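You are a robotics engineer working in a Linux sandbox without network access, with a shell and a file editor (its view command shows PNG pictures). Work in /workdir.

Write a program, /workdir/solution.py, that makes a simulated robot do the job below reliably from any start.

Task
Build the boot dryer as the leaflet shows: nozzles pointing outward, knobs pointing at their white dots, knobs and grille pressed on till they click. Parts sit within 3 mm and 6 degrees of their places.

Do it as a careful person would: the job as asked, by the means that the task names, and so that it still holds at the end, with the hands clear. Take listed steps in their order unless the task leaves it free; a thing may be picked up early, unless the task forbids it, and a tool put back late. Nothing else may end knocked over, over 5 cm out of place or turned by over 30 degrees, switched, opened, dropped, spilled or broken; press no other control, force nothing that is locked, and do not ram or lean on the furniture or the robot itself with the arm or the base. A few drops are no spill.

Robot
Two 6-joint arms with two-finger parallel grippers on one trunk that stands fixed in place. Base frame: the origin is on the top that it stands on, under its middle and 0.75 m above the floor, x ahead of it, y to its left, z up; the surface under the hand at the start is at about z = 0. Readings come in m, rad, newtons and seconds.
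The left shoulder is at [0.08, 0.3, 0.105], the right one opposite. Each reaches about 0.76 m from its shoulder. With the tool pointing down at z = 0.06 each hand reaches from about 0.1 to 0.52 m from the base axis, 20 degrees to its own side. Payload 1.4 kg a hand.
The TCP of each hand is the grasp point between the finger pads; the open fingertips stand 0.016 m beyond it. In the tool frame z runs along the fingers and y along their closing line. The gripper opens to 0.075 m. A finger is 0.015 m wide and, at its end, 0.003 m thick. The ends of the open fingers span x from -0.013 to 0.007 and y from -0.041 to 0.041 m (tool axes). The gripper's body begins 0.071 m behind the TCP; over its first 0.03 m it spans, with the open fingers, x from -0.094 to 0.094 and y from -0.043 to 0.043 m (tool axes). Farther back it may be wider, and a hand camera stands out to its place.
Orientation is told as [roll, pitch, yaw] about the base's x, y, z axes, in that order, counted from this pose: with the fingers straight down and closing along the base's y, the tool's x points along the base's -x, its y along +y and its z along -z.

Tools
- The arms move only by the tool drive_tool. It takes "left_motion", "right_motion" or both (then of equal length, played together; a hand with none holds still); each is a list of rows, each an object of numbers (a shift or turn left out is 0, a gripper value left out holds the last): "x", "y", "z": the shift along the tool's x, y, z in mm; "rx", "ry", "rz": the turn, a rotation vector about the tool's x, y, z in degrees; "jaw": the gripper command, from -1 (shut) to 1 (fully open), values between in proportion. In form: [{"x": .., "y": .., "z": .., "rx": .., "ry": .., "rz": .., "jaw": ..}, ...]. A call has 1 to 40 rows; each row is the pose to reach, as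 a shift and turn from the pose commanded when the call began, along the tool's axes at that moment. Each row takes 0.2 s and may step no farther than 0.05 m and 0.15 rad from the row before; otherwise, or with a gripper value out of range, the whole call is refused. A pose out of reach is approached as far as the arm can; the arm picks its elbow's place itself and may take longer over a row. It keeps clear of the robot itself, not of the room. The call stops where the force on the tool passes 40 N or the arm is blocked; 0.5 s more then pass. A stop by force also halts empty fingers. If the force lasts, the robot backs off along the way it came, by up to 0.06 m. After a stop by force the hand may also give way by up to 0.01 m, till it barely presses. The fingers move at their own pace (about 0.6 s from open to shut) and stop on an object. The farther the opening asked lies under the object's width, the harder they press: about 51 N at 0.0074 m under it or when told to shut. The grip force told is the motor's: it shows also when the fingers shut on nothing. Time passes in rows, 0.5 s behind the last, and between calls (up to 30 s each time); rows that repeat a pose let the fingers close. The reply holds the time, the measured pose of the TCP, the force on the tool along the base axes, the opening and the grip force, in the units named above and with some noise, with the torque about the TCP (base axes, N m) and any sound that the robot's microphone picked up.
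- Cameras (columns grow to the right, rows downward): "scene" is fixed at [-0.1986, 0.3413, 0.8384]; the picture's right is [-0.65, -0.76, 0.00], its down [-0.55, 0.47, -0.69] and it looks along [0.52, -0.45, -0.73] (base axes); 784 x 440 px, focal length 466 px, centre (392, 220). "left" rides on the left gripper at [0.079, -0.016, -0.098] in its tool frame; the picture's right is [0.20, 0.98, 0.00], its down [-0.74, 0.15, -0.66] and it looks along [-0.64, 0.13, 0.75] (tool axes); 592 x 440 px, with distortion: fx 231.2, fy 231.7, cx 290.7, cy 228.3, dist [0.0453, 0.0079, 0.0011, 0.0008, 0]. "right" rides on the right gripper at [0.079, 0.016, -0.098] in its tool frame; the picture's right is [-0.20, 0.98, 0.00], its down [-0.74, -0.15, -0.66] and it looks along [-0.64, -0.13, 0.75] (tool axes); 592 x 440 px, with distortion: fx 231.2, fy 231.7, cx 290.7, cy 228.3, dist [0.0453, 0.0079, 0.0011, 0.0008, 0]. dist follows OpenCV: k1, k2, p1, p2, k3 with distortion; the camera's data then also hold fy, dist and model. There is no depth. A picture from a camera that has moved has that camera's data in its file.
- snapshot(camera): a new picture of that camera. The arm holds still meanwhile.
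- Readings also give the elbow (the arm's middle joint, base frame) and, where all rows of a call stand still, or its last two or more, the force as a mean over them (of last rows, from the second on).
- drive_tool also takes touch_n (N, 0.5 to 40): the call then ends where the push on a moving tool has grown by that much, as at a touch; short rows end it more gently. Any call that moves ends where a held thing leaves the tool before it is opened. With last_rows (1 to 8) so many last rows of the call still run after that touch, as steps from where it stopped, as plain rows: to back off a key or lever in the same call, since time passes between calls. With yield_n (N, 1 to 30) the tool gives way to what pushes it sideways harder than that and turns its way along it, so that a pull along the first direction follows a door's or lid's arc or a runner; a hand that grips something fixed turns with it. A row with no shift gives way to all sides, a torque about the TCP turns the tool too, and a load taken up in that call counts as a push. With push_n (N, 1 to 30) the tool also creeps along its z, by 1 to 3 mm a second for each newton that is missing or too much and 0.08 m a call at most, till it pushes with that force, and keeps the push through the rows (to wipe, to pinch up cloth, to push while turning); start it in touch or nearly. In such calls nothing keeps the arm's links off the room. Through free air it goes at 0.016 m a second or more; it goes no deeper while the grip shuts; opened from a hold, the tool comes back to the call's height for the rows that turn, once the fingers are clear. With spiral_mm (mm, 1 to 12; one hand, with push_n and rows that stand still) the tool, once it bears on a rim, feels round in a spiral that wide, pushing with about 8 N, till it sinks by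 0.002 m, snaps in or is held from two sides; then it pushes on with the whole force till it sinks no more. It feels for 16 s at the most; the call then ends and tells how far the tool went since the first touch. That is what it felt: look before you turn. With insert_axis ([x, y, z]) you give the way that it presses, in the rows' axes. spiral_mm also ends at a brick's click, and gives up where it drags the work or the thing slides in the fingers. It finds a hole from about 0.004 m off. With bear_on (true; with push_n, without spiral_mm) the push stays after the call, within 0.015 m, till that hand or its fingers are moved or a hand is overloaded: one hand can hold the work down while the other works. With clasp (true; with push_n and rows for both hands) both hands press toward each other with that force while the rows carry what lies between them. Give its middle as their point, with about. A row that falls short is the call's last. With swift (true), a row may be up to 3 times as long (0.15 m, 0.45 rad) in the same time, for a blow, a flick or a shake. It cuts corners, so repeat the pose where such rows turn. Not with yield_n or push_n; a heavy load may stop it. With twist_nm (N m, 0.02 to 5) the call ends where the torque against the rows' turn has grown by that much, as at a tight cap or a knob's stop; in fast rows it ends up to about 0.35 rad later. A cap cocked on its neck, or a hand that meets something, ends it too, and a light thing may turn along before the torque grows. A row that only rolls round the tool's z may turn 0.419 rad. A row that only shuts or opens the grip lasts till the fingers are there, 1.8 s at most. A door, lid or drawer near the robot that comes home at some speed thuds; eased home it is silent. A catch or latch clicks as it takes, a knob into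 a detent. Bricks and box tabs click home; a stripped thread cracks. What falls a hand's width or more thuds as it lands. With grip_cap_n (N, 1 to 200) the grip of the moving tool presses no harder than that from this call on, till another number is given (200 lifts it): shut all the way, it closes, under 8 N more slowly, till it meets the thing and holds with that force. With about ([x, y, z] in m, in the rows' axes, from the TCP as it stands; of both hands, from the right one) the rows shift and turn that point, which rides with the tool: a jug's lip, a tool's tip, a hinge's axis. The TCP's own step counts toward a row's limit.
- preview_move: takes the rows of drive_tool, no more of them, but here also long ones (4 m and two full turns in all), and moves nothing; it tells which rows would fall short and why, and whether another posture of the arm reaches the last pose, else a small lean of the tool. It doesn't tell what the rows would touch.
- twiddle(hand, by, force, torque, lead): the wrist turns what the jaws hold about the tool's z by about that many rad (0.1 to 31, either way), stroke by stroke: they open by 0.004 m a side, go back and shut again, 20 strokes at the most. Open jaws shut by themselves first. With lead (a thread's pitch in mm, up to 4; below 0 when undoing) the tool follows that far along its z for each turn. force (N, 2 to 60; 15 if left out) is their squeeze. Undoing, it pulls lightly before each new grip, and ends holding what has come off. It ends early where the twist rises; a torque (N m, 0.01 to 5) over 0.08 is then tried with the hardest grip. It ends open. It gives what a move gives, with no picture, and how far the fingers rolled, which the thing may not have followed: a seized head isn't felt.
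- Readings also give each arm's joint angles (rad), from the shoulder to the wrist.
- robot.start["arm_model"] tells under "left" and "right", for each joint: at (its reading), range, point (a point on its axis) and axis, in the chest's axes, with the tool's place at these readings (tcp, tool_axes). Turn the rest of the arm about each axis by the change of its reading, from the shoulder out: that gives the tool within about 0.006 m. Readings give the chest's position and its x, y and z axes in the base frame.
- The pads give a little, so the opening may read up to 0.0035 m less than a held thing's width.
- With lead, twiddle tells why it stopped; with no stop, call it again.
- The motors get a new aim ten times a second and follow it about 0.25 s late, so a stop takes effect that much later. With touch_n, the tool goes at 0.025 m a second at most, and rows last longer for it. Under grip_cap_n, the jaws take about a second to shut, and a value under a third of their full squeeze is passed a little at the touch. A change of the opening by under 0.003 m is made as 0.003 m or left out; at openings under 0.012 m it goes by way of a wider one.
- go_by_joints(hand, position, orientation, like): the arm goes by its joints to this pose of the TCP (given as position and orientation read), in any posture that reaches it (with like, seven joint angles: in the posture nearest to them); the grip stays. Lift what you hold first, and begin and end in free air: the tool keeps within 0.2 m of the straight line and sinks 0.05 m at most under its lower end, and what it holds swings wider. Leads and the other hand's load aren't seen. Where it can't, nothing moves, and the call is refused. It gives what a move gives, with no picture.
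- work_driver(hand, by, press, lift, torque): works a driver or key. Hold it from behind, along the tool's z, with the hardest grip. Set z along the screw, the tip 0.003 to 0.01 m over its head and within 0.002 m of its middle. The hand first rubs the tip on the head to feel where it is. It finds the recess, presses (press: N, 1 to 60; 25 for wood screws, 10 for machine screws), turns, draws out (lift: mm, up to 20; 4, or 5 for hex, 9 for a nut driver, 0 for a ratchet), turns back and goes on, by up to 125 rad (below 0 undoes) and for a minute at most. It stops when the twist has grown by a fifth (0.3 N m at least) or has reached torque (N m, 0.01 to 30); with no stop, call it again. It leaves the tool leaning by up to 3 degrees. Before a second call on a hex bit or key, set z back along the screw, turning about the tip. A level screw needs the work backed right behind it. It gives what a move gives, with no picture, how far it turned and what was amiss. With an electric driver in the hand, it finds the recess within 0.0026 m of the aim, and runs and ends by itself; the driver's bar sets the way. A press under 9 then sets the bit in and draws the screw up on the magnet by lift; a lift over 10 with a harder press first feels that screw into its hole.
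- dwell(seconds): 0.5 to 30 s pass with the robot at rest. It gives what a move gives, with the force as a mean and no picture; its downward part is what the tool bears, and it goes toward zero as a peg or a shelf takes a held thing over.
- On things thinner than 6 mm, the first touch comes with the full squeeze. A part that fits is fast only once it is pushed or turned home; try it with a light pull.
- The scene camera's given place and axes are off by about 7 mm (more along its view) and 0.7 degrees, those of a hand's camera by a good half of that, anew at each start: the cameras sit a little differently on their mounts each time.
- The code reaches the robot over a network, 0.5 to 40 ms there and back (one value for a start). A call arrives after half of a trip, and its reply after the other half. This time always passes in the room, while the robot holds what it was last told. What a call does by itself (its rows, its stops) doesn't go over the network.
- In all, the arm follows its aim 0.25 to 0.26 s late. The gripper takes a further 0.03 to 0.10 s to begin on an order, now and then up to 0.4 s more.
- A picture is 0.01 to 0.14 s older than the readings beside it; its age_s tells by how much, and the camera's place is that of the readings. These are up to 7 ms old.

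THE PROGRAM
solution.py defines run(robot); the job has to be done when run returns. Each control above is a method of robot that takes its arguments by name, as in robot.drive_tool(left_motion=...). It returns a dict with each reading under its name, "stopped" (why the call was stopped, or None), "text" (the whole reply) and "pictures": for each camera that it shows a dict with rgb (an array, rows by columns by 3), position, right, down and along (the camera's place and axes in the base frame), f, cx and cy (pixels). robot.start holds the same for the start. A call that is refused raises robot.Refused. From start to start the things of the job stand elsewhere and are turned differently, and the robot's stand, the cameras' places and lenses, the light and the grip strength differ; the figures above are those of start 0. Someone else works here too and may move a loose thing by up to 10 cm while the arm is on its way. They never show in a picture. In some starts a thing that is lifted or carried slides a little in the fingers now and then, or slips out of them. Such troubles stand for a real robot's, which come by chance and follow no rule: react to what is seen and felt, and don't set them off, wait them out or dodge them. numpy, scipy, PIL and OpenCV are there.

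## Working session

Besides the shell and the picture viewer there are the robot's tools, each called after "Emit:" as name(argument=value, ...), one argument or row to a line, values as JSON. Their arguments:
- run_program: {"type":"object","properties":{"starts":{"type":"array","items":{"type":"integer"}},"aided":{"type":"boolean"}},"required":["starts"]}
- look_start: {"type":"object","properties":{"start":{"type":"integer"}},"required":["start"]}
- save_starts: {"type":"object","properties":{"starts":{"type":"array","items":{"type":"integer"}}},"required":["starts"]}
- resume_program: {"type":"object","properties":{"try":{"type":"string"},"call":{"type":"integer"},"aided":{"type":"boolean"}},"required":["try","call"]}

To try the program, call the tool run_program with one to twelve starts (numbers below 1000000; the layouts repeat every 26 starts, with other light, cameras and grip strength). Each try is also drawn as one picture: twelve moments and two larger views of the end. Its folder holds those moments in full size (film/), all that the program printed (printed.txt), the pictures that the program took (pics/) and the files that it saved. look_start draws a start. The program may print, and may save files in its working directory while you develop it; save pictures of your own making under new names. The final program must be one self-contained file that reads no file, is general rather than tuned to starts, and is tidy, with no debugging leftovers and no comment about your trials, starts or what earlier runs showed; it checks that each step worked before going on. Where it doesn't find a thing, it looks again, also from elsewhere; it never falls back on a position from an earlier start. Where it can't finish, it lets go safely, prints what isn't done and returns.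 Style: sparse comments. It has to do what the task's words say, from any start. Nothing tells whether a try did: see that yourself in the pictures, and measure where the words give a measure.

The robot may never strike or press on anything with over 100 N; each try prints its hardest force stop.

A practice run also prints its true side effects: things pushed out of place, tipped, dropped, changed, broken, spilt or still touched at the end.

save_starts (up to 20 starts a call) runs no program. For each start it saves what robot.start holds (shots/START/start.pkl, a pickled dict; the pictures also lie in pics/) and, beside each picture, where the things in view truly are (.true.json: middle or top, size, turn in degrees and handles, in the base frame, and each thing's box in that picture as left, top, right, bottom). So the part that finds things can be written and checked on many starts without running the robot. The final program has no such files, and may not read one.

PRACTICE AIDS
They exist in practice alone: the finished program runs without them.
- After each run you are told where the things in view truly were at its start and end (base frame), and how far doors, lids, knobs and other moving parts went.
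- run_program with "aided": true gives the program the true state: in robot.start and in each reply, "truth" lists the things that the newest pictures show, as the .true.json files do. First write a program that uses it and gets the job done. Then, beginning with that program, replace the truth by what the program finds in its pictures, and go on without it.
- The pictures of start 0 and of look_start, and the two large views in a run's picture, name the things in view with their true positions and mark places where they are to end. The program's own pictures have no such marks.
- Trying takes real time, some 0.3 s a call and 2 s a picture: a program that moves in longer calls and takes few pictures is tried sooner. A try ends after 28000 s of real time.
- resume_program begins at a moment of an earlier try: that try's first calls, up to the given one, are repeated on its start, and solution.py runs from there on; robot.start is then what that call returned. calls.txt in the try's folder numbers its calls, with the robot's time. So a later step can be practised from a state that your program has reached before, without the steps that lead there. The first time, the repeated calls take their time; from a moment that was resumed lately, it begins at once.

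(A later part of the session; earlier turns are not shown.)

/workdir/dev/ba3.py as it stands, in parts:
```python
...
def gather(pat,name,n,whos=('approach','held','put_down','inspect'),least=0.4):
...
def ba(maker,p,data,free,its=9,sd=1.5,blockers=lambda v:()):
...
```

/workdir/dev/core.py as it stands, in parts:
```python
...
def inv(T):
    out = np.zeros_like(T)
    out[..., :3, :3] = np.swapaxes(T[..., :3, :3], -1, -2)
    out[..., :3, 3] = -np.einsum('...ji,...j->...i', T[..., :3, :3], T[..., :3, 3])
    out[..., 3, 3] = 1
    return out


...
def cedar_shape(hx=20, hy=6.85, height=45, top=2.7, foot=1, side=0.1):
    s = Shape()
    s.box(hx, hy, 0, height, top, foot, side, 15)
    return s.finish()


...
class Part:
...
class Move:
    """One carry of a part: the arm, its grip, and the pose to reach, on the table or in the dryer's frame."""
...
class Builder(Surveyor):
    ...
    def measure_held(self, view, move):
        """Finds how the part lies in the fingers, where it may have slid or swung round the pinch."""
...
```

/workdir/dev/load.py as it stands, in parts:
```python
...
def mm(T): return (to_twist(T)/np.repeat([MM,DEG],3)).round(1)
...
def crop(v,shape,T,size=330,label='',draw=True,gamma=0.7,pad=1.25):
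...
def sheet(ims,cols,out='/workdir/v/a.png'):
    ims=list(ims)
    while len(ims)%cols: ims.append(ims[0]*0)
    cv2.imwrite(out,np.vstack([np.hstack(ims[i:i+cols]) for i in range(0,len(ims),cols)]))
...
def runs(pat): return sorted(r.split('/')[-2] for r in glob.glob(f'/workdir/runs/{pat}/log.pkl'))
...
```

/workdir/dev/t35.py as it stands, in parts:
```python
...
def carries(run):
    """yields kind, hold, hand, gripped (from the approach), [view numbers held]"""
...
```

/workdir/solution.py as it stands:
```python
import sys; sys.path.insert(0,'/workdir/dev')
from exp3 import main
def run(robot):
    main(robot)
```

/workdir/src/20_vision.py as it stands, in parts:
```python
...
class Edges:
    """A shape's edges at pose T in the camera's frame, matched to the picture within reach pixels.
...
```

```bash
cd /workdir; cat src/90_builder.py; cat dev/debug.py
```

```text
# ---------------------------------------------------------------- building

SEATED = spread_of([0.0015, 0.0015, 0.002], 0.015, 0.05)


def upright(pose, point):
    """A pose set straight about one of its points."""
    return standing(*apply(pose, point[None])[0, :2], heading(pose), apply(pose, point[None])[0, 2]) @ shift(-point)


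class Builder(Surveyor):
    def __init__(self, robot):
        super().__init__(robot)
        self.steps = leaflet_steps()

    def measure(self, view, part, spread, any_yaw=False):
        """A part's pose as a picture shows it, or None."""
        shape, back = part.kind.shape, inv(view.pose)
        blockers = self.in_the_way(view, part) + [(DRYER, back @ self.calibration.dryer)]
        found = search_fit(shape, view, back @ part.pose, spread, self.rng, blockers)
        for T in part.kind.spun(found.pose)[1:] if any_yaw else ():
            other = fit(shape, T, 4 * spread, [(view, np.eye(4), blockers)], (6, 4, 3, 2, 2))
            found = other if other.score > found.score + 0.05 * found.count else found
        pose = part.kind.like(part.pose, view.pose @ found.pose)
        return pose if found.share > 0.3 and found.count > 12 and self.wood_share(view, part, pose) < 0.4 else None

    @staticmethod
    def wood_share(view, part, pose):
        return np.mean(view.lookup(view.labels, apply(pose, part.kind.inside), LABEL['unseen']) == LABEL['wood'])

    def hidden(self, view, part):
        return shown_share(view, part.kind.shape, inv(view.pose) @ part.pose, self.in_the_way(view, part)) < 0.5

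    def review(self, view, target):
        """Brings the loose parts round a target up to date, and notes any that have gone."""
        for part in [part for part in self.parts if not part.place and part is not target]:
            T = inv(view.pose) @ part.pose
            if norm(T[:3, 3]) < 0.45 and shown_share(view, part.kind.shape, T, self.in_the_way(view, part)) > 0.7:
                if self.wood_share(view, part, part.pose) > 0.9:
                    self.lose(part, part.pose[:3, 3])
                elif norm((part.pose - target.pose)[:3, 3]) < 0.13:
                    pose = self.measure(view, part, on_table(part.pose, 0.003, 0.05))
                    part.pose = part.pose if pose is None else pose

    def measure_held(self, view, move):
        """Finds how the part lies in the fingers, where it may have slid or swung round the pinch."""
        mount, kind = self.calibration.mount(move.hand), move.part.kind
        A = adjoint(inv(move.gripped) @ shift(move.hold.pad))
        near, far = (search_fit(kind.shape, view, inv(mount) @ move.gripped,
                                A @ np.diag(np.square(play)) @ A.T * MM ** 2 + spread_of(0, 0, 0.02), self.rng)
                     for play in ([1.2, 0.6, 1.2, 8, 20, 8], [6, 0.6, 6, 10, 120, 10]))
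        best = far if far.score > near.score + 0.08 * near.count else near
        if best.share > 0.3:
            move.held = kind.like(move.held, mount @ best.pose)
            move.gripped = move.held if best is far else move.gripped
        return best.share > 0.3

    def ban(self, arm, tool, why):
        self.banned[arm.hand].append(tool)
        raise Failed(why)

    def approach(self, arm, move):
        """Brings the open fingers round the part; tells whether the plan still holds for what is seen."""
        part, hold, planned = move.part, move.hold, move.part.pose
        level = self.leaves_level(move, planned @ move.grip)
        lookout = overlook(planned @ move.grip, level)
        self.go(arm, arm.joints(lookout), hold.parting if part.place else hold.opening)
        for close in (False, True):
            view = self.look(arm.hand)
            if part.place:
                self.sight(view, self.in_the_way(view))
            spread = SEATED if part.place else on_table(part.pose, 0.002 if close else 0.005, 0.06)
            pose = self.measure(view, part, spread, any_yaw=not close and not part.place)
            if pose is None and self.hidden(view, part):
                pose = part.pose
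            if pose is None:
                self.lose(part, part.pose[:3, 3])
                arm.line_to(lookout)
                return False
            part.pose = upright(pose, hold.point) if part.place else pose
            tool = part.pose @ move.grip
            if not close:
                self.review(view, part)
                if self.lost_at is not None or norm(to_twist(inv(planned) @ pose)[3:]) > 12 * DEG:
                    return False
                if self.room_at(move, tool, part.place, [level]) < -0.001:
                    return False
                if not arm.reaches([backed_off(tool, 0.03, level), backed_off(tool, 0.01, level), tool]):
                    self.ban(arm, tool, 'the hand would come too near the robot')
                arm.line_to(backed_off(tool, 0.037, level))
        arm.line_to(backed_off(tool, 0.019, level))
        arm.settle(backed_off(tool, 0.017, level), hold.pad, 0.0015, 2)
        arm.line_to(backed_off(tool, 0.002, level), 0.008)
        arm.settle(tool, hold.pad, 0.001, 3)
        if norm(arm.miss(tool, hold.pad)) > 0.004:
            arm.adrift = True
            arm.line_to(backed_off(arm.tool, 0.055, level))
            self.ban(arm, tool, 'the fingers did not get round the part')
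        return True

    def grasp(self, arm, move):
        part, hold = move.part, move.hold
        move.held = inv(arm.tool) @ part.pose
        move.held[1, 3] -= apply(move.held, hold.point[None])[0, 1]
        move.gripped = move.held
        arm.jaws(0)
        if not -0.005 < arm.gap - hold.width < 0.003 or arm.gap < 0.002:
            move.held = None
            arm.jaws(hold.opening)
            arm.line_to(overlook(arm.tool, self.leaves_level(move, arm.tool)))
            self.lose(part, part.pose[:3, 3])
            raise Failed(f'the grip on the {part.kind.name} missed')

    def lift(self, arm, move):
        arm.line_to(raised(arm.tool, 0.04))
        self.feel(arm, move.part)
        self.measure_held(self.look(arm.hand), move)

    def let_go(self, arm, move):
        move.part.pose = arm.tool @ move.held
        level = self.leaves_level(move, arm.tool)
        arm.jaws(move.hold.parting)
        move.held = None
        arm.line_to(backed_off(arm.tool, 0.055, level))
        return self.look(arm.hand)

    def put_down(self, arm, move):
        part = move.part
        self.go(arm, arm.joints(raised(move.target, 0.04) @ inv(move.held)), None, part, move.held)
        self.measure_held(self.look(arm.hand), move)
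        tool = move.target @ inv(move.held)
        arm.line_to(raised(tool, 0.004))
        arm.settle(raised(tool, 0.002), move.held[:3, 3], 0.002, 2)
        self.feel(arm, part)
        arm.press(move.held[:3, 3], 4)
        pose = self.measure(self.let_go(arm, move), part, on_table(move.target, 0.004, 0.06) + spread_of(0.001, 0.02, 0))
        if pose is None:
            self.lose(part, move.target[:3, 3])
        else:
            part.pose = standing(*pose[:2, 3], heading(pose))

    def put_away(self, arm, move):
        """Sets down a part that could not be brought where it was meant to go."""
        spots = self.free_spots(move.part, 1500)
        room = self.rate_on_table(arm.hand, move.hold, spots @ inv(move.held), True, move.part)
        if room.max() < 0:
            raise Failed(f'there is no room to set down the {move.part.kind.name}')
        move.target = spots[np.argmax(room.clip(None, 0.015) - 0.01 * norm(spots[:, :3, 3] - arm.tool[:3, 3]))]
        self.put_down(arm, move)

    def goal(self, view, move):
        """The part's seat, as this picture shows the dryer and the stack that it goes on."""
        below = move.place.below
        self.sight(view, self.in_the_way(view))
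        goal = self.calibration.dryer @ move.target
        if below and below.kind in (TUBE, EXTENSION):
            pose = self.measure(view, below.part, spread_of([0.0012, 0.0012, 0.001], 0.006, 0.001))
            if pose is not None:
                goal[:3, 3] = apply(pose, (move.place.seat - below.seat) * MM * Z[None])[0]
        return goal

    def line_up(self, arm, move):
        """Brings the part's foot to just over its place; gives the tool's pose for any height of the foot."""
        place, part = move.place, move.part
        goal = self.calibration.dryer @ move.target

        def tool(height):
            return raised(goal, (height - place.seat) * MM) @ inv(move.held)

        arm.line_to(tool(place.entry + 10))
        for _ in range(3):
            self.feel(arm, part)
            view = self.look(arm.hand)
            self.measure_held(view, move)
            part.pose = arm.tool @ move.held
            goal = self.goal(view, move)
            off = to_twist(inv(arm.tool @ move.held) @ goal)
            if norm(off[:2]) < 0.004 and norm(off[3:]) < 3 * DEG:
                break
            if self.room_at(move, tool(place.seat), place) < -0.003:
                raise Failed(f'the {part.kind.name} has shifted too far in the fingers')
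            arm.line_to(tool(place.entry + 10))
        arm.line_to(tool(place.entry + 5), 0.006)
        arm.settle(tool(place.entry + 4), move.held[:3, 3], 0.0008, 3)
        arm.settle(tool(place.entry + 2.5), move.held[:3, 3], 0.0005, 4)
        return tool

    def slide_on(self, arm, move, tool, feel_round):
        """Lowers the part on to its seat and presses it home; tells whether it got there."""
        place, foot = move.place, move.held[:3, 3]

        def height():
            return place.seat - arm.miss(tool(place.seat), foot)[2] / MM

        arm.line_to(tool(max(place.entry - 7, place.seat)), 0.003)
        if height() > place.entry - 3:
            arm.press(foot, 8)
        if height() > place.entry - 3 and feel_round:
            arm.drive([arm.aim] * 2, push_n=8, spiral_mm=4, insert_axis=(-arm.read[2, :3]).tolist())
        if height() > place.entry - 3 and place.kind.push < 20:
            return False
        return self.push_home(arm, move, tool(place.seat))

    @staticmethod
    def push_home(arm, move, seated):
        foot, push = move.held[:3, 3], move.part.kind.push
        arm.line_to(seated, 0.005)
        if push > 20:
            return any('snap' in arm.press(foot, force) for force in (15, 25, 34)) or arm.miss(seated, foot)[2] > -MM
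        arm.press(foot, push)
        return arm.miss(seated, foot)[2] > -0.003

    def put_on(self, arm, move):
        place, part = move.place, move.part
        self.retarget(move)
        seated = self.calibration.dryer @ move.target @ inv(move.held)
        over = raised(seated, (place.entry - place.seat + 16) * MM)
        self.go(arm, arm.joints(over), None, part, move.held)
        if not arm.reaches([raised(seated, 0.02), seated]):
            self.ban(arm, seated, 'the hand would come too near the robot')
        for attempt in range(4):
            tool = self.line_up(arm, move)
            home = self.slide_on(arm, move, tool, attempt > 0)
            self.feel(arm, part)
            if home:
                break
            arm.line_to(raised(arm.tool, tool(place.entry + 14)[2, 3] - arm.tool[2, 3]), 0.006)
            if arm.adrift:
                arm.anchor()
        else:
            self.ban(arm, seated, f'the {part.kind.name} does not go on')
        part.place, place.part = place, part

    def turn_on_seat(self, arm, move):
        """Turns a seated part about its own axis to the yaw wanted, and presses it home again."""
        goal = standing(*move.part.pose[:2, 3], heading(self.calibration.dryer @ move.target), move.place.seat * MM)
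        for _ in range(3):
            off = wrap(heading(goal) - heading(arm.tool @ move.held))
            if abs(off) < 1.5 * DEG:
                break
            for angle in np.linspace(-off, 0, 2 + int(abs(off) / 0.3))[1:]:
                arm.line_to(goal @ turn(2, angle) @ inv(move.held), 0.008)
            view = self.look(arm.hand)
            self.measure_held(view, move)
            move.part.pose = arm.tool @ move.held
            self.sight(view, self.in_the_way(view))
        self.push_home(arm, move, goal @ inv(move.held))

    def inspect(self, view, move):
        """Notes how a part that has been let go sits on its place."""
        self.sight(view, self.in_the_way(view))
        part, place = move.part, move.place
        part.pose = self.calibration.dryer @ move.target
        pose = self.measure(view, part, SEATED)
        part.pose = part.pose if pose is None else pose
        place.tries += 1
        off = wrap(heading(part.pose) - heading(self.calibration.dryer @ place.pose()), 2 * np.pi / part.kind.turns)
        place.done = not part.kind.swivels or abs(off) < 3 * DEG

    def carry(self, move):
        arm = self.arms[move.hand]
        self.make_way(arm)
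        if not self.approach(arm, move):
            return
        self.grasp(arm, move)
        if move.part.place:
            self.turn_on_seat(arm, move)
        else:
            try:
                self.lift(arm, move)
                if not move.place:
                    return self.put_down(arm, move)
                self.put_on(arm, move)
            except Failed:
                if move.held is not None and move.part in self.parts:
                    self.put_away(arm, move)
                raise
        self.inspect(self.let_go(arm, move), move)

    def open_places(self):
        return [place for step in self.steps for place in step if not place.done]

    def build(self):
        self.prepare()
        self.search()
        for step in self.steps:
            problem = None
            for _ in range(8 + 4 * len(step)):
                places = [place for place in step if not place.done]
                if not places:
                    break
                try:
                    if self.lost_at is not None:
                        self.search()
                    move = self.choose(places, self.open_places())
                    if move:
                        self.carry(move)
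                        continue
                except Failed as failure:
                    problem = failure
                    continue
                raise Failed(f'no {places[0].kind.name} is to be had')
            else:
                raise problem or Failed('it takes too many tries')


def run(robot):
    builder = Builder(robot)
    try:
        builder.build()
    except Failed as failure:
        print('Stopped because', failure)
    for arm in builder.arms.values():
        builder.park(arm)
    for place in builder.open_places():
        print('Not fitted:', place.kind.name)
import sys; sys.path.insert(0,'/workdir/dev')
import core, pickle, time, traceback, re, os
from core import *
np.set_printoptions(precision=1,suppress=True,linewidth=170)
LOG=[]; MOVES=[]; T0=time.time(); OUT=[]; S=[]; EVENTS=[]
def mm(T): return (to_twist(T)/np.repeat([MM,DEG],3)).round(1)
def now(): return max(a.reply['t'] for a in S[0].arms.values()) if S else 0
def say(*a):
    OUT.append(' '.join(str(x) for x in a))
    with open('debug.txt','a') as f: f.write(OUT[-1]+'\n')
def event(x): EVENTS.append(f'{now():.0f}:{x}'); say('!!',EVENTS[-1])
def hook(cls,name,after=None,before=None):
    raw=cls.__dict__[name] if isinstance(cls,type) else None
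    f=getattr(cls,name)
    def g(*a,**k):
        if before: before(*a,**k)
        r=f(*a,**k)
        if after: after(r,*a,**k)
        return r
    setattr(cls,name,staticmethod(g) if isinstance(raw,staticmethod) else g)
LAST={'fits':[]}
hook(core,'fit',lambda r,shape,*a,**k: LAST['fits'].append(r))
hook(Surveyor,'__init__',lambda r,s,*a: S.append(s))
def _look(v,s,camera):
    v.n=len(LOG); v.notes=[]; os.makedirs('v',exist_ok=True); cv2.imwrite(f'v/{v.n}.png',np.dstack([v.rgb,v.free*255]),[cv2.IMWRITE_PNG_COMPRESSION,1])
    LOG.append(dict(camera=camera,focal=v.focal,centre=v.centre,dist=v.dist,read=v.read,pose=v.pose,q=v.q,way=v.way,gap=s.arms[camera].gap if camera in s.arms else 0,mount=s.calibration.mount(camera) if camera in s.arms else None,notes=v.notes,t=now(),used=False))
hook(Surveyor,'look',_look)
def best(): return max(LAST['fits'],key=lambda f:f.score)
def _sight0(s,v,*a,**k): LAST['fits']=[]; LAST['T']=inv(v.pose)@s.calibration.dryer
def _sight(r,s,v,*a,**k):
    if not LAST['fits']: return
    f=best(); say('    sight',v.n,v.camera,r,mm(inv(LAST['T'])@f.pose),round(f.share,2),f.count); v.notes.append(('dryer',f.pose,'sight',f.share))
hook(Surveyor,'sight',_sight,_sight0)
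def _m0(s,v,part,*a,**k): LAST['fits']=[]; LAST['P']=part.pose
def _m(r,s,v,part,*a,**k):
    f=best(); who=sys._getframe(2).f_code.co_name
    say('    measure',v.n,who,part.kind.name,'NONE' if r is None else mm(inv(LAST['P'])@r),round(f.share,2),f.count); v.notes.append((part.kind.name,f.pose if r is None else inv(v.pose)@r,who,f.share))
    if r is None and who!='review': event(f'unseen {part.kind.name} in {who} #{v.n}')
hook(Builder,'measure',_m,_m0)
def _h0(s,v,m,*a,**k): LAST['fits']=[]; LAST['H']=m.held
def _h(r,s,v,m,*a,**k):
    f=best(); d=mm(inv(LAST['H'])@m.held); say('    held',v.n,r,d,round(f.share,2),f.count); v.notes.append((m.part.kind.name,inv(LOG[v.n]['mount'])@m.held,'held',f.share))
    if not r or norm(d[:3])>3 or norm(d[3:5])>4: event(f'held {m.part.kind.name} #{v.n} {r} {d}')
hook(Builder,'measure_held',_h,_h0)
def _drive(r,arm,poses,gap=None,**o):
    p=arm.reply; MOVES.append(dict(hand=arm.hand,t=p['t'],q=arm.q.copy(),aim=poses[-1],way=arm.way.copy(),F=p[arm.hand+'_wrist_force'],M=p[arm.hand+'_ft_torque'],n=len(poses),gap=arm.gap,o=o,adrift=arm.adrift,stopped=p['stopped'],who=sys._getframe(3).f_code.co_name,tool=arm.tool))
    if p['stopped']: event('STOP '+p['stopped'][:100])
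    extra=[l for l in p['text'].split('\n') if not re.match(r'(t|left|right|chest|stops so)[^:]*:',l)]
    if extra and extra!=LAST.get('extra'): say('      text',extra)
    LAST['extra']=extra
hook(Arm,'drive',_drive)
hook(Arm,'settle',lambda r,arm,tool,point,*a,**k: say('      settle',r,arm.miss(tool,point)*1000,mm(inv(tool)@arm.tool)[3:]))
def _p0(arm,point,force): LAST['pt']=apply(arm.tool,point[None])[0]
hook(Arm,'press',lambda r,arm,point,force: say('      press',force,(apply(arm.tool,point[None])[0]-LAST['pt'])*1000,'z',round(apply(arm.tool,point[None])[0,2]*1000,1),'F',MOVES[-2]['F'],'snap' in r),_p0)
def _carry0(s,m):
    say(f"{now():.0f}s CARRY {m.part.kind.name} {m.hand} {'reseat' if m.part.place else 'place' if m.place else 'relay'} from {(m.part.pose[:2,3]*1000).round()} to {(m.target[:2,3]*1000).round()} yaw {heading(m.target)/DEG:.0f} tilt {np.sign(-m.grip[2,0])*(180-lean(m.grip)/DEG):.0f} w {m.hold.width*1000:.0f} score {m.score*1000:.0f} keep {s.keep_off*1000:.0f} wall {time.time()-T0:.0f}")
hook(Builder,'carry',None,_carry0)
hook(Builder,'approach',lambda r,s,arm,m: None if r else event('replan '+m.part.kind.name))
hook(Builder,'grasp',lambda r,s,arm,m: say('    grasp gap',round((arm.gap-m.hold.width)*1000,1),'force',arm.reply[arm.hand+'_finger_force']))
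def _slide(r,s,arm,m,tool,*a):
    say('    slide',r,'miss',arm.miss(tool(m.place.seat),m.held[:3,3])*1000)
    if not r: event('jam '+m.part.kind.name)
hook(Builder,'slide_on',_slide)
def _insp(r,s,v,m):
    d=mm(inv(s.calibration.dryer@m.place.pose())@m.part.pose); d[5]=wrap(d[5],360/m.part.kind.turns) if m.part.kind.turns<36 else 0
    say('    inspect',m.part.kind.name,mm(inv(s.calibration.dryer@m.target)@m.part.pose),'done',m.place.done)
hook(Builder,'inspect',_insp)
hook(Surveyor,'lose',lambda r,s,part,near: event('lose '+part.kind.name+' in '+sys._getframe(2).f_code.co_name))
hook(Surveyor,'detect',lambda r,s,*a,**k: say(f'{now():.0f}s detect: missing',[k.name for k in s.missing()],'doubtful',len(r),[(p.kind.name,(p.pose[:2,3]*1000).round().tolist(),round(lean(p.pose)/DEG)) for p in s.parts if not p.place]))
_init=Failed.__init__
def _failed(self,*a): _init(self,*a); event('FAILED '+str(a[0])+' in '+sys._getframe(2).f_code.co_name)
Failed.__init__=_failed
def save(s):
    vs=[dict(e,final=s.calibration.camera(SimpleNamespace(**e))[0]) for e in LOG]
    pickle.dump(dict(views=vs,x=s.calibration.x,cov=s.calibration.cov,leaflet=s.leaflet,bounds=getattr(s,'bounds',None),room=s.room,moves=MOVES,parts=[(p.kind.name,p.pose,p.place is not None) for p in s.parts]),open('log.pkl','wb'))
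def main(robot):
    try: core.run(robot)
    except Exception: say(traceback.format_exc()); print(traceback.format_exc()[-500:])
    print(len(LOG),'pictures',round(time.time()-T0),'s wall;',len(EVENTS),'events:',' | '.join(EVENTS)[:500])
    save(S[0])
```

```bash
cd /workdir; cat build.py dev/sub.py dev/load.py dev/t35.py; cat dev/ba3.py; ls runs | head -60; df -h /workdir | tail -1
```

```text
import glob,sys
s=''.join(open(f).read() for f in sorted(glob.glob('/workdir/src/*.py')))
open('/workdir/dev/core.py','w').write(s)
if len(sys.argv)>1 and sys.argv[1]=='final': open('/workdir/solution.py','w').write(s)
print(len(s.splitlines()),'lines')
def sub(f,a,b,n=1):
    f='/workdir/src/'+f if '/' not in f else f
    import glob; f=glob.glob(f+'*')[0]
    s=open(f).read(); assert s.count(a)>=1,(f,a); assert n==0 or s.count(a)==n,(f,a,s.count(a)); open(f,'w').write(s.replace(a,b))
import sys; sys.path.insert(0,'/workdir/dev')
from core import *
import pickle,glob,json
np.set_printoptions(precision=1,suppress=True,linewidth=170)
def mm(T): return (to_twist(T)/np.repeat([MM,DEG],3)).round(1)
KINDS={k.name:k for k in (CEDAR,FILTER,GRILLE,HEAT_KNOB,TIMER_KNOB,CUP,TUBE,EXTENSION,BOOT,SHOE)}
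def mk(e,final=True):
    if 'rgb' not in e:
        im=cv2.imread(e['file'],-1); e=dict(e,rgb=im[...,:3].copy(),free=np.packbits(im[...,3]>0))
    R=e['read']; v=View(e['camera'],dict(rgb=e['rgb'],f=e['focal'][0],fy=e['focal'][1],cx=e['centre'][0]+.5,cy=e['centre'][1]+.5,dist=e['dist'],position=R[:3,3],right=R[:3,0],down=R[:3,1],along=R[:3,2]))
    v.pose=e['final' if final else 'pose']; v.free=np.unpackbits(e['free']).reshape(v.free.shape); v.q=e['q']; v.way=e['way']; v.gap=e['gap']; v.mount=e['mount']; v.used=e['used']; v.notes=e.get('notes',[])
    return v
class Lazy:
    def __init__(s,run,meta,final): s.run,s.meta,s.final=run,meta,final
    def __len__(s): return len(s.meta)
    def __getitem__(s,i):
        v=mk(dict(s.meta[i],file=f'/workdir/runs/{s.run}/v/{i}.png'),s.final); v.n=i; return v
def load(run,final=True):
    d=pickle.load(open(f'/workdir/runs/{run}/log.pkl','rb')); d['meta']=d['views']; d['views']=Lazy(run,d['meta'],final)
    d['dryer']=standing(*d['x'][:3]); return d
def crop(v,shape,T,size=330,label='',draw=True,gamma=0.7,pad=1.25):
    uv=v.pixels(apply(T,shape.corners)); c=(uv.min(0)+uv.max(0))/2; w=max((uv.max(0)-uv.min(0)).max()*pad,40); s=size/w
    if v.camera!='scene': s=-s
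    M=np.array([[s,0,size/2-s*c[0]],[0,s,size/2-s*c[1]]])
    im=cv2.warpAffine((255*(v.rgb[...,::-1]/255.)**gamma).astype('u1'),M,(size,size),flags=cv2.INTER_CUBIC)
    if draw:
        e=Edges(v,shape,T,2)
        for p,o,wt in zip(e.uv,e.offset,e.weight):
            q=M@np.r_[p,1]; cv2.circle(im,(int(q[0]*4),int(q[1]*4)),5,(0,255,0) if abs(o)<0.8 and wt>0.3 else (0,0,255),-1,cv2.LINE_AA,2)
    cv2.putText(im,label,(3,14),0,0.45,(0,255,255),1); return im
def sheet(ims,cols,out='/workdir/v/a.png'):
    ims=list(ims)
    while len(ims)%cols: ims.append(ims[0]*0)
    cv2.imwrite(out,np.vstack([np.hstack(ims[i:i+cols]) for i in range(0,len(ims),cols)]))
PAL=np.array([(120,170,200),(0,0,0),(255,255,255),(255,0,0),(0,200,0),(0,140,255),(40,60,130),(0,0,255),(255,0,255),(128,128,128)],'u1')
def up(v,im): return im[::-1,::-1].copy() if v.camera!='scene' else cv2.resize(im,(592,440))
NAMES={'boot nozzle':BOOT,'shoe nozzle':SHOE,'long air tube':TUBE,'short extension tube':EXTENSION,'drip cup':CUP,'cedar scent block':CEDAR,'dryer air filter':FILTER,'dryer intake grille':GRILLE}
def truth(start):
    out=[]; D=None
    for f in glob.glob(f'/workdir/shots/{start%26}/pics/*true.json'):
        for t in json.load(open(f))['things']:
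            x,y=t['centre'][:2]
            if t['name']=='boot dryer base': D=standing(x,y,(t['yaw']+90)*DEG)
            elif t['name'] in NAMES:
                k=NAMES[t['name']]; T=standing(x,y,t['yaw']*DEG)@shift([{SHOE:-0.0105,BOOT:-0.014}.get(k,0),0,0])
                if not any(norm(T[:2,3]-o[1][:2,3])<0.01 for o in out): out.append((k,T))
    return D,out
def runs(pat): return sorted(r.split('/')[-2] for r in glob.glob(f'/workdir/runs/{pat}/log.pkl'))
def startof(r): return int(r.split('start')[1])
def calib(d):
    c=Calibration(); c.x=d['x']; c.cov=d['cov']; return c
def offline(r,cls=None):
    d=load(r); st=pickle.load(open(f'/workdir/shots/{startof(r)%26}/start.pkl','rb'))
    s=(cls or Surveyor)(SimpleNamespace(start=st)); s.calibration.x=d['x']; s.calibration.cov=d['cov']; s.leaflet=d['leaflet']; s.bounds=d['bounds']; s.room=d['room']; s.room.pop('unknown',0)
    s.views=[v for v in d['views'] if v.used]
    for a in s.arms.values(): a.q=PARKED.copy()
    return s,d
from load import *
import core
def carries(run):
    """yields kind, hold, hand, gripped (from the approach), [view numbers held]"""
    d=load(run,False); meta=d['meta']; cal=calib(d)
    for m in d['moves']:
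        if m['who']!='grasp' or m['gap']>0.07: continue
        before=[n for n,e in enumerate(meta) if e['t']<m['t'] and any(x[2]=='approach' for x in e['notes'])]
        if not before: continue
        n=before[-1]; name,T,_,sh=[x for x in meta[n]['notes'] if x[2]=='approach'][0]; ns=[]
        for k in range(n+1,len(meta)):
            if not any(x[2]=='held' for x in meta[k]['notes']): break
            ns.append(k)
        if not ns or sh<0.3: continue
        held=inv(m['tool'])@meta[n]['pose']@T; kind=KINDS[name]
        hold=min(kind.holds,key=lambda h:abs(h.width-m['gap']-0.001)+0.1*norm(apply(held,h.point[None])[0]-h.pad))
        held[1,3]-=apply(held,hold.point[None])[0,1]
        yield d,kind,hold,m['hand'],held,ns
if __name__=='__main__':
  rng=np.random.default_rng(0)
  for run in runs(sys.argv[1]):
    for d,kind,hold,hand,held,ns in carries(run):
        if len(sys.argv)>2 and kind.name.split()[0] not in sys.argv[2:]: continue
        mv=Move(0,Part(kind,np.eye(4)),hand,hold,None,None,None,held,held); out=f'{run[:3]}/{run[9:]} {kind.name[:6]} w{hold.width*1000:.0f} #{ns[0]}'
        for n in ns[:4]:
            v=d['views'][n]; s=SimpleNamespace(rng=rng,calibration=SimpleNamespace(mount=lambda h:v.mount)); g=mv.gripped
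            ok=Builder.measure_held(s,v,mv); out+=' '+('' if ok else 'NO')+('' if g is mv.gripped else 'SLID')+'['+' '.join(f'{x:.1f}' for x in mm(inv(held)@mv.held))+']'
        print(out,flush=True)
from load import *
np.set_printoptions(precision=2)
def gather(pat,name,n,whos=('approach','held','put_down','inspect'),least=0.4):
    out=[]
    for r in runs(pat):
        d=load(r,False)
        for i,e in enumerate(d['meta']):
            for nm,T,who,sh in e['notes']:
                if nm==name and who in whos and sh>least: out.append((d,i,T,who))
    rng=np.random.default_rng(0); D=[]
    for k in rng.permutation(len(out))[:n]:
        d,i,T,who=out[k]; v=d['views'][i]; v.rgb=None if 0 else v.rgb; P=v.pose@T; S=spread_of(.004,.02,.05); v.who=who
        if who in('approach','put_down') and P[2,3]<0.01: T=inv(v.pose)@standing(*P[:2,3],heading(P)); S=spread_of([.004,.004,.0007],.004,.05); v.who='table'
        D.append((v,T,S))
    return D
def ba(maker,p,data,free,its=9,sd=1.5,blockers=lambda v:()):
    p=np.array(p,float); p0=p.copy(); Ts=[T for _,T,_ in data]; free=list(free)
    for it in range(its):
        sh=maker(*p); ds=[maker(*(p+0.05*np.eye(len(p))[k])) for k in free]
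        A=np.eye(len(free))/sd**2; b=(p0-p)[free]/sd**2; shares=[]; reach=(3,3,2,2,2,2,2,2,2,2)[it]
        for n,(v,T0,S) in enumerate(data):
            f=fit(sh,T0 if it<2 else Ts[n],S,[(v,np.eye(4),blockers(v))],(6,4,3,2) if it<2 else (3,2)); T=Ts[n]=f.pose; shares.append(f.share)
            if f.share<0.3: continue
            e=Edges(v,sh,T,reach,blockers(v)); eye=inv(T)[:3,3]; P,N,_,_=sh.edges(eye); P,N=P[e.index],N[e.index]; scale=norm(e.rows[:,:3])
            Jp=np.array([((d.edges(eye)[0][e.index]-P)*N).sum(1)*scale/0.05 for d in ds]).T
            Jx=e.rows@adjoint(T); w=e.weight/(1+(e.offset/(0.5*reach))**2)**2
            Hx=Jx.T@(Jx*w[:,None])+np.linalg.inv(S); Hpx=Jp.T@(Jx*w[:,None]); K=Hpx@np.linalg.inv(Hx)
            A+=Jp.T@(Jp*w[:,None])-K@Hpx.T; b+=Jp.T@(w*e.offset)-K@(Jx.T@(w*e.offset)-np.linalg.inv(S)@to_twist(inv(T0)@T))
        if it==0: first=np.mean(shares)
        p[free]+=np.linalg.solve(A,b)
    zs=[(v.pose@fit(sh,T,spread_of(.01,.02,.05),[(v,np.eye(4),())],(3,2,2)).pose)[2,3]*1000 for (v,_,_),T in zip(data,Ts) if v.who=='table']
    print(maker.__name__,len(data),np.round(p,2).tolist(),'share',round(first,2),np.mean(shares).round(2),'sd',np.sqrt(np.diag(np.linalg.inv(A))).round(2).tolist(),'free z',np.round(np.mean(zs),2) if zs else '',np.round(np.std(zs),2) if zs else '',flush=True)
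    return p,Ts
def boot(*p): return nozzle_shape(np.reshape(p[:6],(3,2)),p[6:10],*p[10:])
def dflt(f): return list(f.__defaults__)
if __name__=='__main__':
    ims=[]
    J={'cedar block':(cedar_shape,dflt(cedar_shape),range(6)),'filter':(filter_shape,dflt(filter_shape),range(9)),'grille':(grille_shape,dflt(grille_shape),range(7)),
       'heat knob':(knob_shape,[14.4,13.6,1.5,.4,17.9,1.5,12.8,1.6,18.2],[0,1,2,3,4,5,7,8]),'timer knob':(knob_shape,dflt(knob_shape),[0,1,2,3,4,5,7,8]),
       'drip cup':(cup_shape,dflt(cup_shape),range(6)),'air tube':(tube_shape,[95]+dflt(tube_shape),range(0,9)),'extension':(tube_shape,[72]+dflt(tube_shape),range(0,9)),
       'boot nozzle':(boot,[3.2,51,12.4,64.6,41,86.6,18.6,17.7,19.9,11.3,9,32,.3,19],[0,2,3,4,5,6,7,8,9,10,13]),'shoe nozzle':(boot,[3.6,45.2,10.2,54.2,34,69.7,18.6,17.4,20,11.3,8.9,32,.3,19],[0,2,3,4,5,6,7,8,9,10,13])}
    for name,(maker,p,free) in J.items():
        if len(sys.argv)>2 and name.split()[0] not in sys.argv[2:]: continue
        D=gather(sys.argv[1],name,110,('approach','held','put_down') if name in('filter','cedar block') else ('approach','held','put_down','inspect'))
        p,Ts=ba(maker,p,D,free,sd=3 if 'nozzle' in name else 1)
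        ims+=[crop(v,maker(*p),T,200) for (v,_,_),T in list(zip(D,Ts))[:7]]
    sheet(ims,7)
003_start1
004_start1
005_start1
006_start1
007_start1
008_start1
009_start1
010_start1
011_start0
011_start18
012_start27
012_start31
012_start34
012_start35
012_start36
012_start38
012_start39
012_start41
012_start43
012_start45
013_start1
014_start1
015_start1
015_start18
015_start3
015_start5
016_start1
016_start18
016_start3
016_start5
017_start1
017_start3
018_start1
019_start1
019_start18
019_start3
019_start5
/dev/vda        252G  3.6G   78G   5% /
```

```bash
cd /workdir/dev; python3 ../build.py; cat > t36.py <<'E'
from ba3 import *
D=gather('01[69]*','cedar block',90,('approach','held','put_down'),0.3)
def ced(hx,hy,h,top,foot,side): return cedar_shape(hx,hy,h,top,foot,side)
p,Ts=ba(ced,[20,7,45,2,2,2],D,[3,4,5],sd=1)
p,Ts=ba(ced,[20,7,45,2,2,2],D,[0,1,2,3,4,5],sd=1)
ims=[crop(v,ced(*p),T,300) for (v,_,_),T in list(zip(D,Ts))[:12]]
sheet(ims,4)
E
timeout 500 python3 t36.py
```

```text
2152 lines
ced 90 [20.0, 7.0, 45.0, 3.06, 1.6, 0.23] share 0.61 0.64 sd [0.31, 0.33, 0.26] free z -0.35 1.88
ced 90 [19.92, 6.83, 44.94, 2.76, 1.09, -0.75] share 0.61 0.64 sd [0.08, 0.06, 0.17, 0.46, 0.5, 0.5] free z -0.28 1.8
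```

```bash
cd /workdir/dev; timeout 570 python3 t35.py '016_start[13]' 2>&1 | cut -c1-200
```

```text
016/1 cedar  w40 #30 [-0.4 1.4 0.3 0.7 0.2 0.4] [-0.6 1.4 -0.1 0.4 0.0 0.5]
016/1 filter w6 #35 [1.6 -0.0 -0.3 0.0 0.6 -0.2] [1.1 -0.1 0.1 -0.1 0.9 0.3]
016/1 grille w60 #40 [-0.6 -0.6 1.7 0.1 -0.4 0.0] [-0.7 -0.9 2.0 0.1 -0.4 0.0]
016/1 heat k w29 #45 [0.2 0.8 0.9 -1.1 0.2 0.2] [0.5 1.8 1.6 -0.9 0.2 0.3]
016/1 timer  w34 #50 [-0.2 -0.2 -0.4 -0.1 0.2 -0.3] [-0.0 -0.2 -0.6 -0.1 0.1 0.1]
016/1 drip c w60 #55 [-0.5 -0.6 -0.0 0.3 0.1 -0.0] [-0.6 -1.1 0.3 0.1 0.2 0.0]
016/1 drip c w60 #60 [0.2 -0.6 0.5 -0.1 0.3 0.0] [0.1 0.0 1.0 0.2 0.4 -0.0] [0.0 0.1 0.9 0.3 0.4 -0.0]
016/1 drip c w60 #66 [-0.5 1.5 0.5 -0.3 -0.1 -0.0] [-0.4 1.3 0.9 -0.3 -0.1 -0.0]
016/1 drip c w60 #72 [0.7 0.6 -0.6 -0.4 0.8 0.0] [0.6 0.5 -0.1 -0.5 1.1 0.0]
016/1 air tu w38 #77 [-0.6 -0.9 0.2 -0.1 0.1 0.0] [-0.6 -1.4 0.8 -0.0 0.0 0.0] [-0.7 -1.4 1.0 0.1 0.0 0.0]
016/1 air tu w38 #83 [0.0 -0.3 0.7 -0.1 -0.0 -0.0] [-0.4 -0.2 0.9 -0.1 -0.0 -0.0]
016/1 air tu w38 #88 [-0.8 -0.3 0.2 -0.2 -0.1 -0.0] [-0.9 -0.4 -0.2 -0.4 0.3 -0.0]
016/1 air tu w38 #93 [-0.4 -0.2 1.3 -0.1 0.1 0.0] [-0.5 -0.1 1.3 -0.1 0.2 0.0]
016/1 extens w38 #98 [-1.2 0.1 0.6 -0.1 0.2 0.0] [-1.1 -0.1 0.5 -0.2 0.1 0.0]
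016/1 extens w38 #103 [0.7 0.1 2.1 0.3 -0.2 0.0] [0.6 -0.1 2.0 0.2 -0.1 0.0]
016/1 boot n w38 #108 [-1.3 0.2 0.8 -0.1 0.4 1.0] [-1.5 0.3 0.4 -0.1 0.5 0.0]
016/1 boot n w38 #113 [-1.0 0.3 0.8 0.5 0.5 -1.1]
016/1 boot n w38 #118 NO[-0.0 0.0 0.0 0.0 0.0 0.0] NO[-0.0 0.0 0.0 0.0 0.0 0.0]
016/1 boot n w38 #123 SLID[-2.9 0.7 -4.6 0.8 4.1 0.4]
016/3 cedar  w14 #32 [3.1 -0.2 0.2 -0.2 -0.2 0.4] [0.8 0.1 0.7 -0.3 -0.1 -0.4] [1.8 0.6 1.1 -0.0 -0.2 -0.1] [1.7 0.7 1.2 0.0 -0.1 -0.1]
016/3 cedar  w40 #46 [0.5 -0.5 2.0 -0.3 -0.2 -0.8] [0.5 -0.3 2.1 -0.2 -0.1 -0.7]
016/3 cedar  w40 #51 [0.7 0.9 1.3 0.2 -0.4 0.7] [0.4 0.9 1.3 0.2 -0.0 -0.9]
016/3 cedar  w40 #56 [0.8 -4.0 1.0 -1.5 -0.2 -0.0] [0.8 -4.0 1.0 -1.4 -0.3 -0.4] [0.9 -3.5 1.2 -1.3 -0.2 -0.5] [0.8 -3.4 1.3 -1.3 -0.2 -0.4]
```

```bash
cd /workdir/dev; cat > t37.py <<'E'
from t35 import *
ims=[]; rng=np.random.default_rng(0)
for run in runs('016*'):
  for d,kind,hold,hand,held,ns in carries(run):
    if not kind.swivels: continue
    mv=Move(0,Part(kind,np.eye(4)),hand,hold,None,None,None,held,held)
    for n in ns[:2]:
        v=d['views'][n]; s=SimpleNamespace(rng=rng,calibration=SimpleNamespace(mount=lambda h:v.mount))
        ok=Builder.measure_held(s,v,mv); T=inv(v.mount)@mv.held; e=Edges(v,kind.shape,T,2)
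        ims.append(crop(v,kind.shape,T,250,f'{run[9:]}#{n} {ok} {e.hits/(len(e.offset)+5):.2f} {len(e.offset)}',pad=1.6))
        print(run,n,ok,mm(inv(held)@mv.held))
sheet(ims[:30],6)
E
timeout 500 python3 t37.py; grep -n "CARRY boot\|held 11[0-9]\|held 12" ../runs/016_start1/debug.txt
```

```text
016_start1 108 True [-1.3  0.2  0.8 -0.1  0.4  1. ]
016_start1 109 True [-1.6  0.3  0.4 -0.1  0.5 -0. ]
016_start1 113 True [-0.9  0.2  0.8  0.4  0.5 -1.1]
016_start1 118 False [-0.  0.  0.  0.  0.  0.]
016_start1 119 False [-0.  0.  0.  0.  0.  0.]
016_start1 123 True [-2.8  0.6 -4.5  0.8  4.1  0.7]
016_start18 160 True [ 0.4 -3.1  1.9 -1.6 -2.6 -4.6]
016_start18 161 True [ 0.8 -3.4  1.8 -2.2 -2.9 -5.6]
016_start18 165 True [-0.9 -0.5  0.6  0.1 -0.2  0.5]
016_start18 166 True [-0.5 -0.3  0.6  0.  -0.   0.3]
016_start18 170 True [ 0.   0.  -0.   0.1  0.5  0.3]
016_start18 171 True [-0.   0.   0.2  0.2  0.2 -0.1]
016_start18 176 True [-0.4  0.6  1.7  0.5 -0.4 -0.1]
016_start18 180 True [-1.1  0.2  0.6  0.4 -0.1  0. ]
016_start18 181 True [-0.1 -0.2  0.8  0.2 -0.1  0. ]
016_start18 188 True [-0.8 -0.2 -0.3 -0.4 -1.1  1.4]
016_start18 189 True [-0.7 -0.2 -0.5 -0.4 -1.3  1.4]
016_start18 193 True [-1.8  1.2  2.1  0.7 -0.5 -1.5]
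016_start18 194 True [-1.7  0.9  2.   0.5 -0.9 -1.6]
016_start18 198 True [ 0.6 -0.2  1.2  0.4  0.1 -0.2]
016_start18 199 True [ 0.4 -0.1  1.2  0.4  0.3 -0.3]
016_start18 203 True [ 0.4 -0.2  3.5  0.4  0.5 -0.3]
016_start18 204 True [ 0.4 -0.1  3.5  0.4  0.4 -0.2]
016_start18 208 True [-0.4  0.4  1.6  0.4 -0.5 -0.4]
016_start18 209 True [-0.1  0.4  1.3  0.6  0.2 -0.5]
016_start18 213 True [ 0.6  0.1  1.2  0.  -0.3  0.1]
016_start18 214 True [ 0.6 -0.   1.1  0.2 -0.2 -0.4]
016_start18 218 True [-0.2  0.2  1.2  0.1 -0.2 -0.5]
016_start18 219 True [ 0.4  0.   1.   0.2 -0.4 -1.1]
016_start18 223 True [-0.3  0.4  1.4  0.1 -0.1 -0.3]
016_start18 224 True [-0.4  0.4  1.4  0.  -0.1 -0.3]
016_start18 228 True [-0.4  0.3  2.3  0.1 -0.7 -0. ]
016_start18 229 True [-0.2  0.3  2.1  0.1 -0.9  0.1]
016_start18 233 True [-1.5  0.3  1.3  0.2 -0.3 -0.2]
016_start18 234 True [-1.5  0.3  1.2  0.2 -0.5 -0.3]
016_start18 238 True [-1.9  0.3  1.7  0.2 -0.8 -0.3]
016_start18 239 True [-2.   0.2  1.8  0.2 -0.8 -0.3]
016_start18 243 True [-1.2  0.2  2.2  0.1 -1.   0. ]
016_start18 244 True [-1.2  0.2  2.2  0.1 -1.  -0.1]
016_start18 248 True [-1.7  0.2  1.   0.1 -0.7  0.3]
016_start18 249 True [-1.7  0.2  1.  -0.  -0.7  0.3]
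016_start18 253 True [-0.5  0.3  1.3  0.  -0.4 -0. ]
016_start18 254 True [-0.6  0.2  1.3  0.  -0.3 -0.2]
016_start18 258 True [-1.8  0.   1.8 -0.3 -0.4  1. ]
016_start18 259 True [-1.7  0.1  1.7 -0.3 -0.6  0.7]
016_start18 263 True [-2.1  0.2  1.2  0.2 -0.5 -0.5]
016_start18 264 True [-2.1  0.1  1.1  0.1  0.2 -0.6]
016_start18 268 True [-2.   0.1  1.8  0.1 -0.2  0. ]
016_start18 269 True [-1.9  0.2  1.9  0.  -0.7  0.2]
016_start5 186 True [ 0.1 -0.1  0.2 -0.3  0.2  1.4]
016_start5 187 True [ 0.1 -0.1  0.1 -0.3  0.1  1.3]
016_start5 191 True [-1.6  0.4  1.9 -0.2 -0.7 -0.5]
016_start5 195 True [-0.9 -0.3  1.3  0.4  0.6 -1.1]
016_start5 196 True [-1.2 -0.2  1.2  0.5  0.3 -0.9]
016_start5 200 True [-4.7  0.2  0.9 -1.  -3.   0. ]
016_start5 201 True [-4.6  0.1  0.5 -1.  -3.3  0.1]
016_start5 206 True [-1.1 -0.   0.7 -0.1  0.3  0. ]
016_start5 210 True [ 1.3  0.2  0.7  0.1  0.1 -0.5]
016_start5 211 True [ 1.6  0.2  0.8 -0.   0.3 -0.5]
016_start5 215 True [-0.6  0.2  1.1  0.2  0.  -0.7]
016_start5 216 True [-0.6  0.   1.1  0.2  0.  -0.8]
292:864s CARRY boot nozzle right relay from [ 312. -364.] to [ 278. -339.] yaw -116 tilt 12 w 38 score 60 keep 17 wall 848
304:895s CARRY boot nozzle right place from [ 277. -340.] to [ 68. -85.] yaw -90 tilt 48 w 38 score 80 keep 17 wall 873
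310:    held 113 True [-3.7  1.   0.1  0.3 -0.2 -3.7] 0.8 29
317:924s CARRY boot nozzle right relay from [ -39. -411.] to [ 253. -364.] yaw 135 tilt -12 w 38 score 53 keep 17 wall 899
319:924s CARRY boot nozzle left relay from [458. 333.] to [209. 261.] yaw -101 tilt 12 w 38 score 58 keep 17 wall 911
325:    held 118 True [-7.9 -2.8 -5.5 -5.9 25.9  1.5] 0.5 42
327:    held 119 True [-2.1  0.1  1.1 -0.4  3.1 -2.4] 0.6 45
331:972s CARRY boot nozzle right place from [209. 261.] to [ 68. -85.] yaw -90 tilt 48 w 38 score 80 keep 17 wall 946
337:    held 123 True [-5.3  1.3 -3.6  1.6  5.2  0.7] 0.76 37
344:1021s CARRY boot nozzle right place from [210. 251.] to [ 68. -85.] yaw -90 tilt 48 w 38 score 80 keep 17 wall 989
350:1049s CARRY boot nozzle left place from [218. 216.] to [ 68. -85.] yaw -90 tilt 48 w 38 score 74 keep 17 wall 1007
356:1069s CARRY boot nozzle right place from [209. 261.] to [ 68. -85.] yaw -90 tilt 48 w 38 score 80 keep 17 wall 1023
362:1092s CARRY boot nozzle right relay from [ -39. -411.] to [ 210. -363.] yaw 103 tilt -12 w 38 score 53 keep 17 wall 1040
372:1200s CARRY boot nozzle left relay from [211. 255.] to [194. 239.] yaw -104 tilt -18 w 38 score 61 keep 17 wall 1112
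375:1210s CARRY boot nozzle left relay from [204. 261.] to [224. 226.] yaw -123 tilt 6 w 38 score 60 keep 17 wall 1120
386:1309s CARRY boot nozzle right place from [208. 257.] to [ 68. -85.] yaw -90 tilt 48 w 38 score 80 keep 17 wall 1186
```

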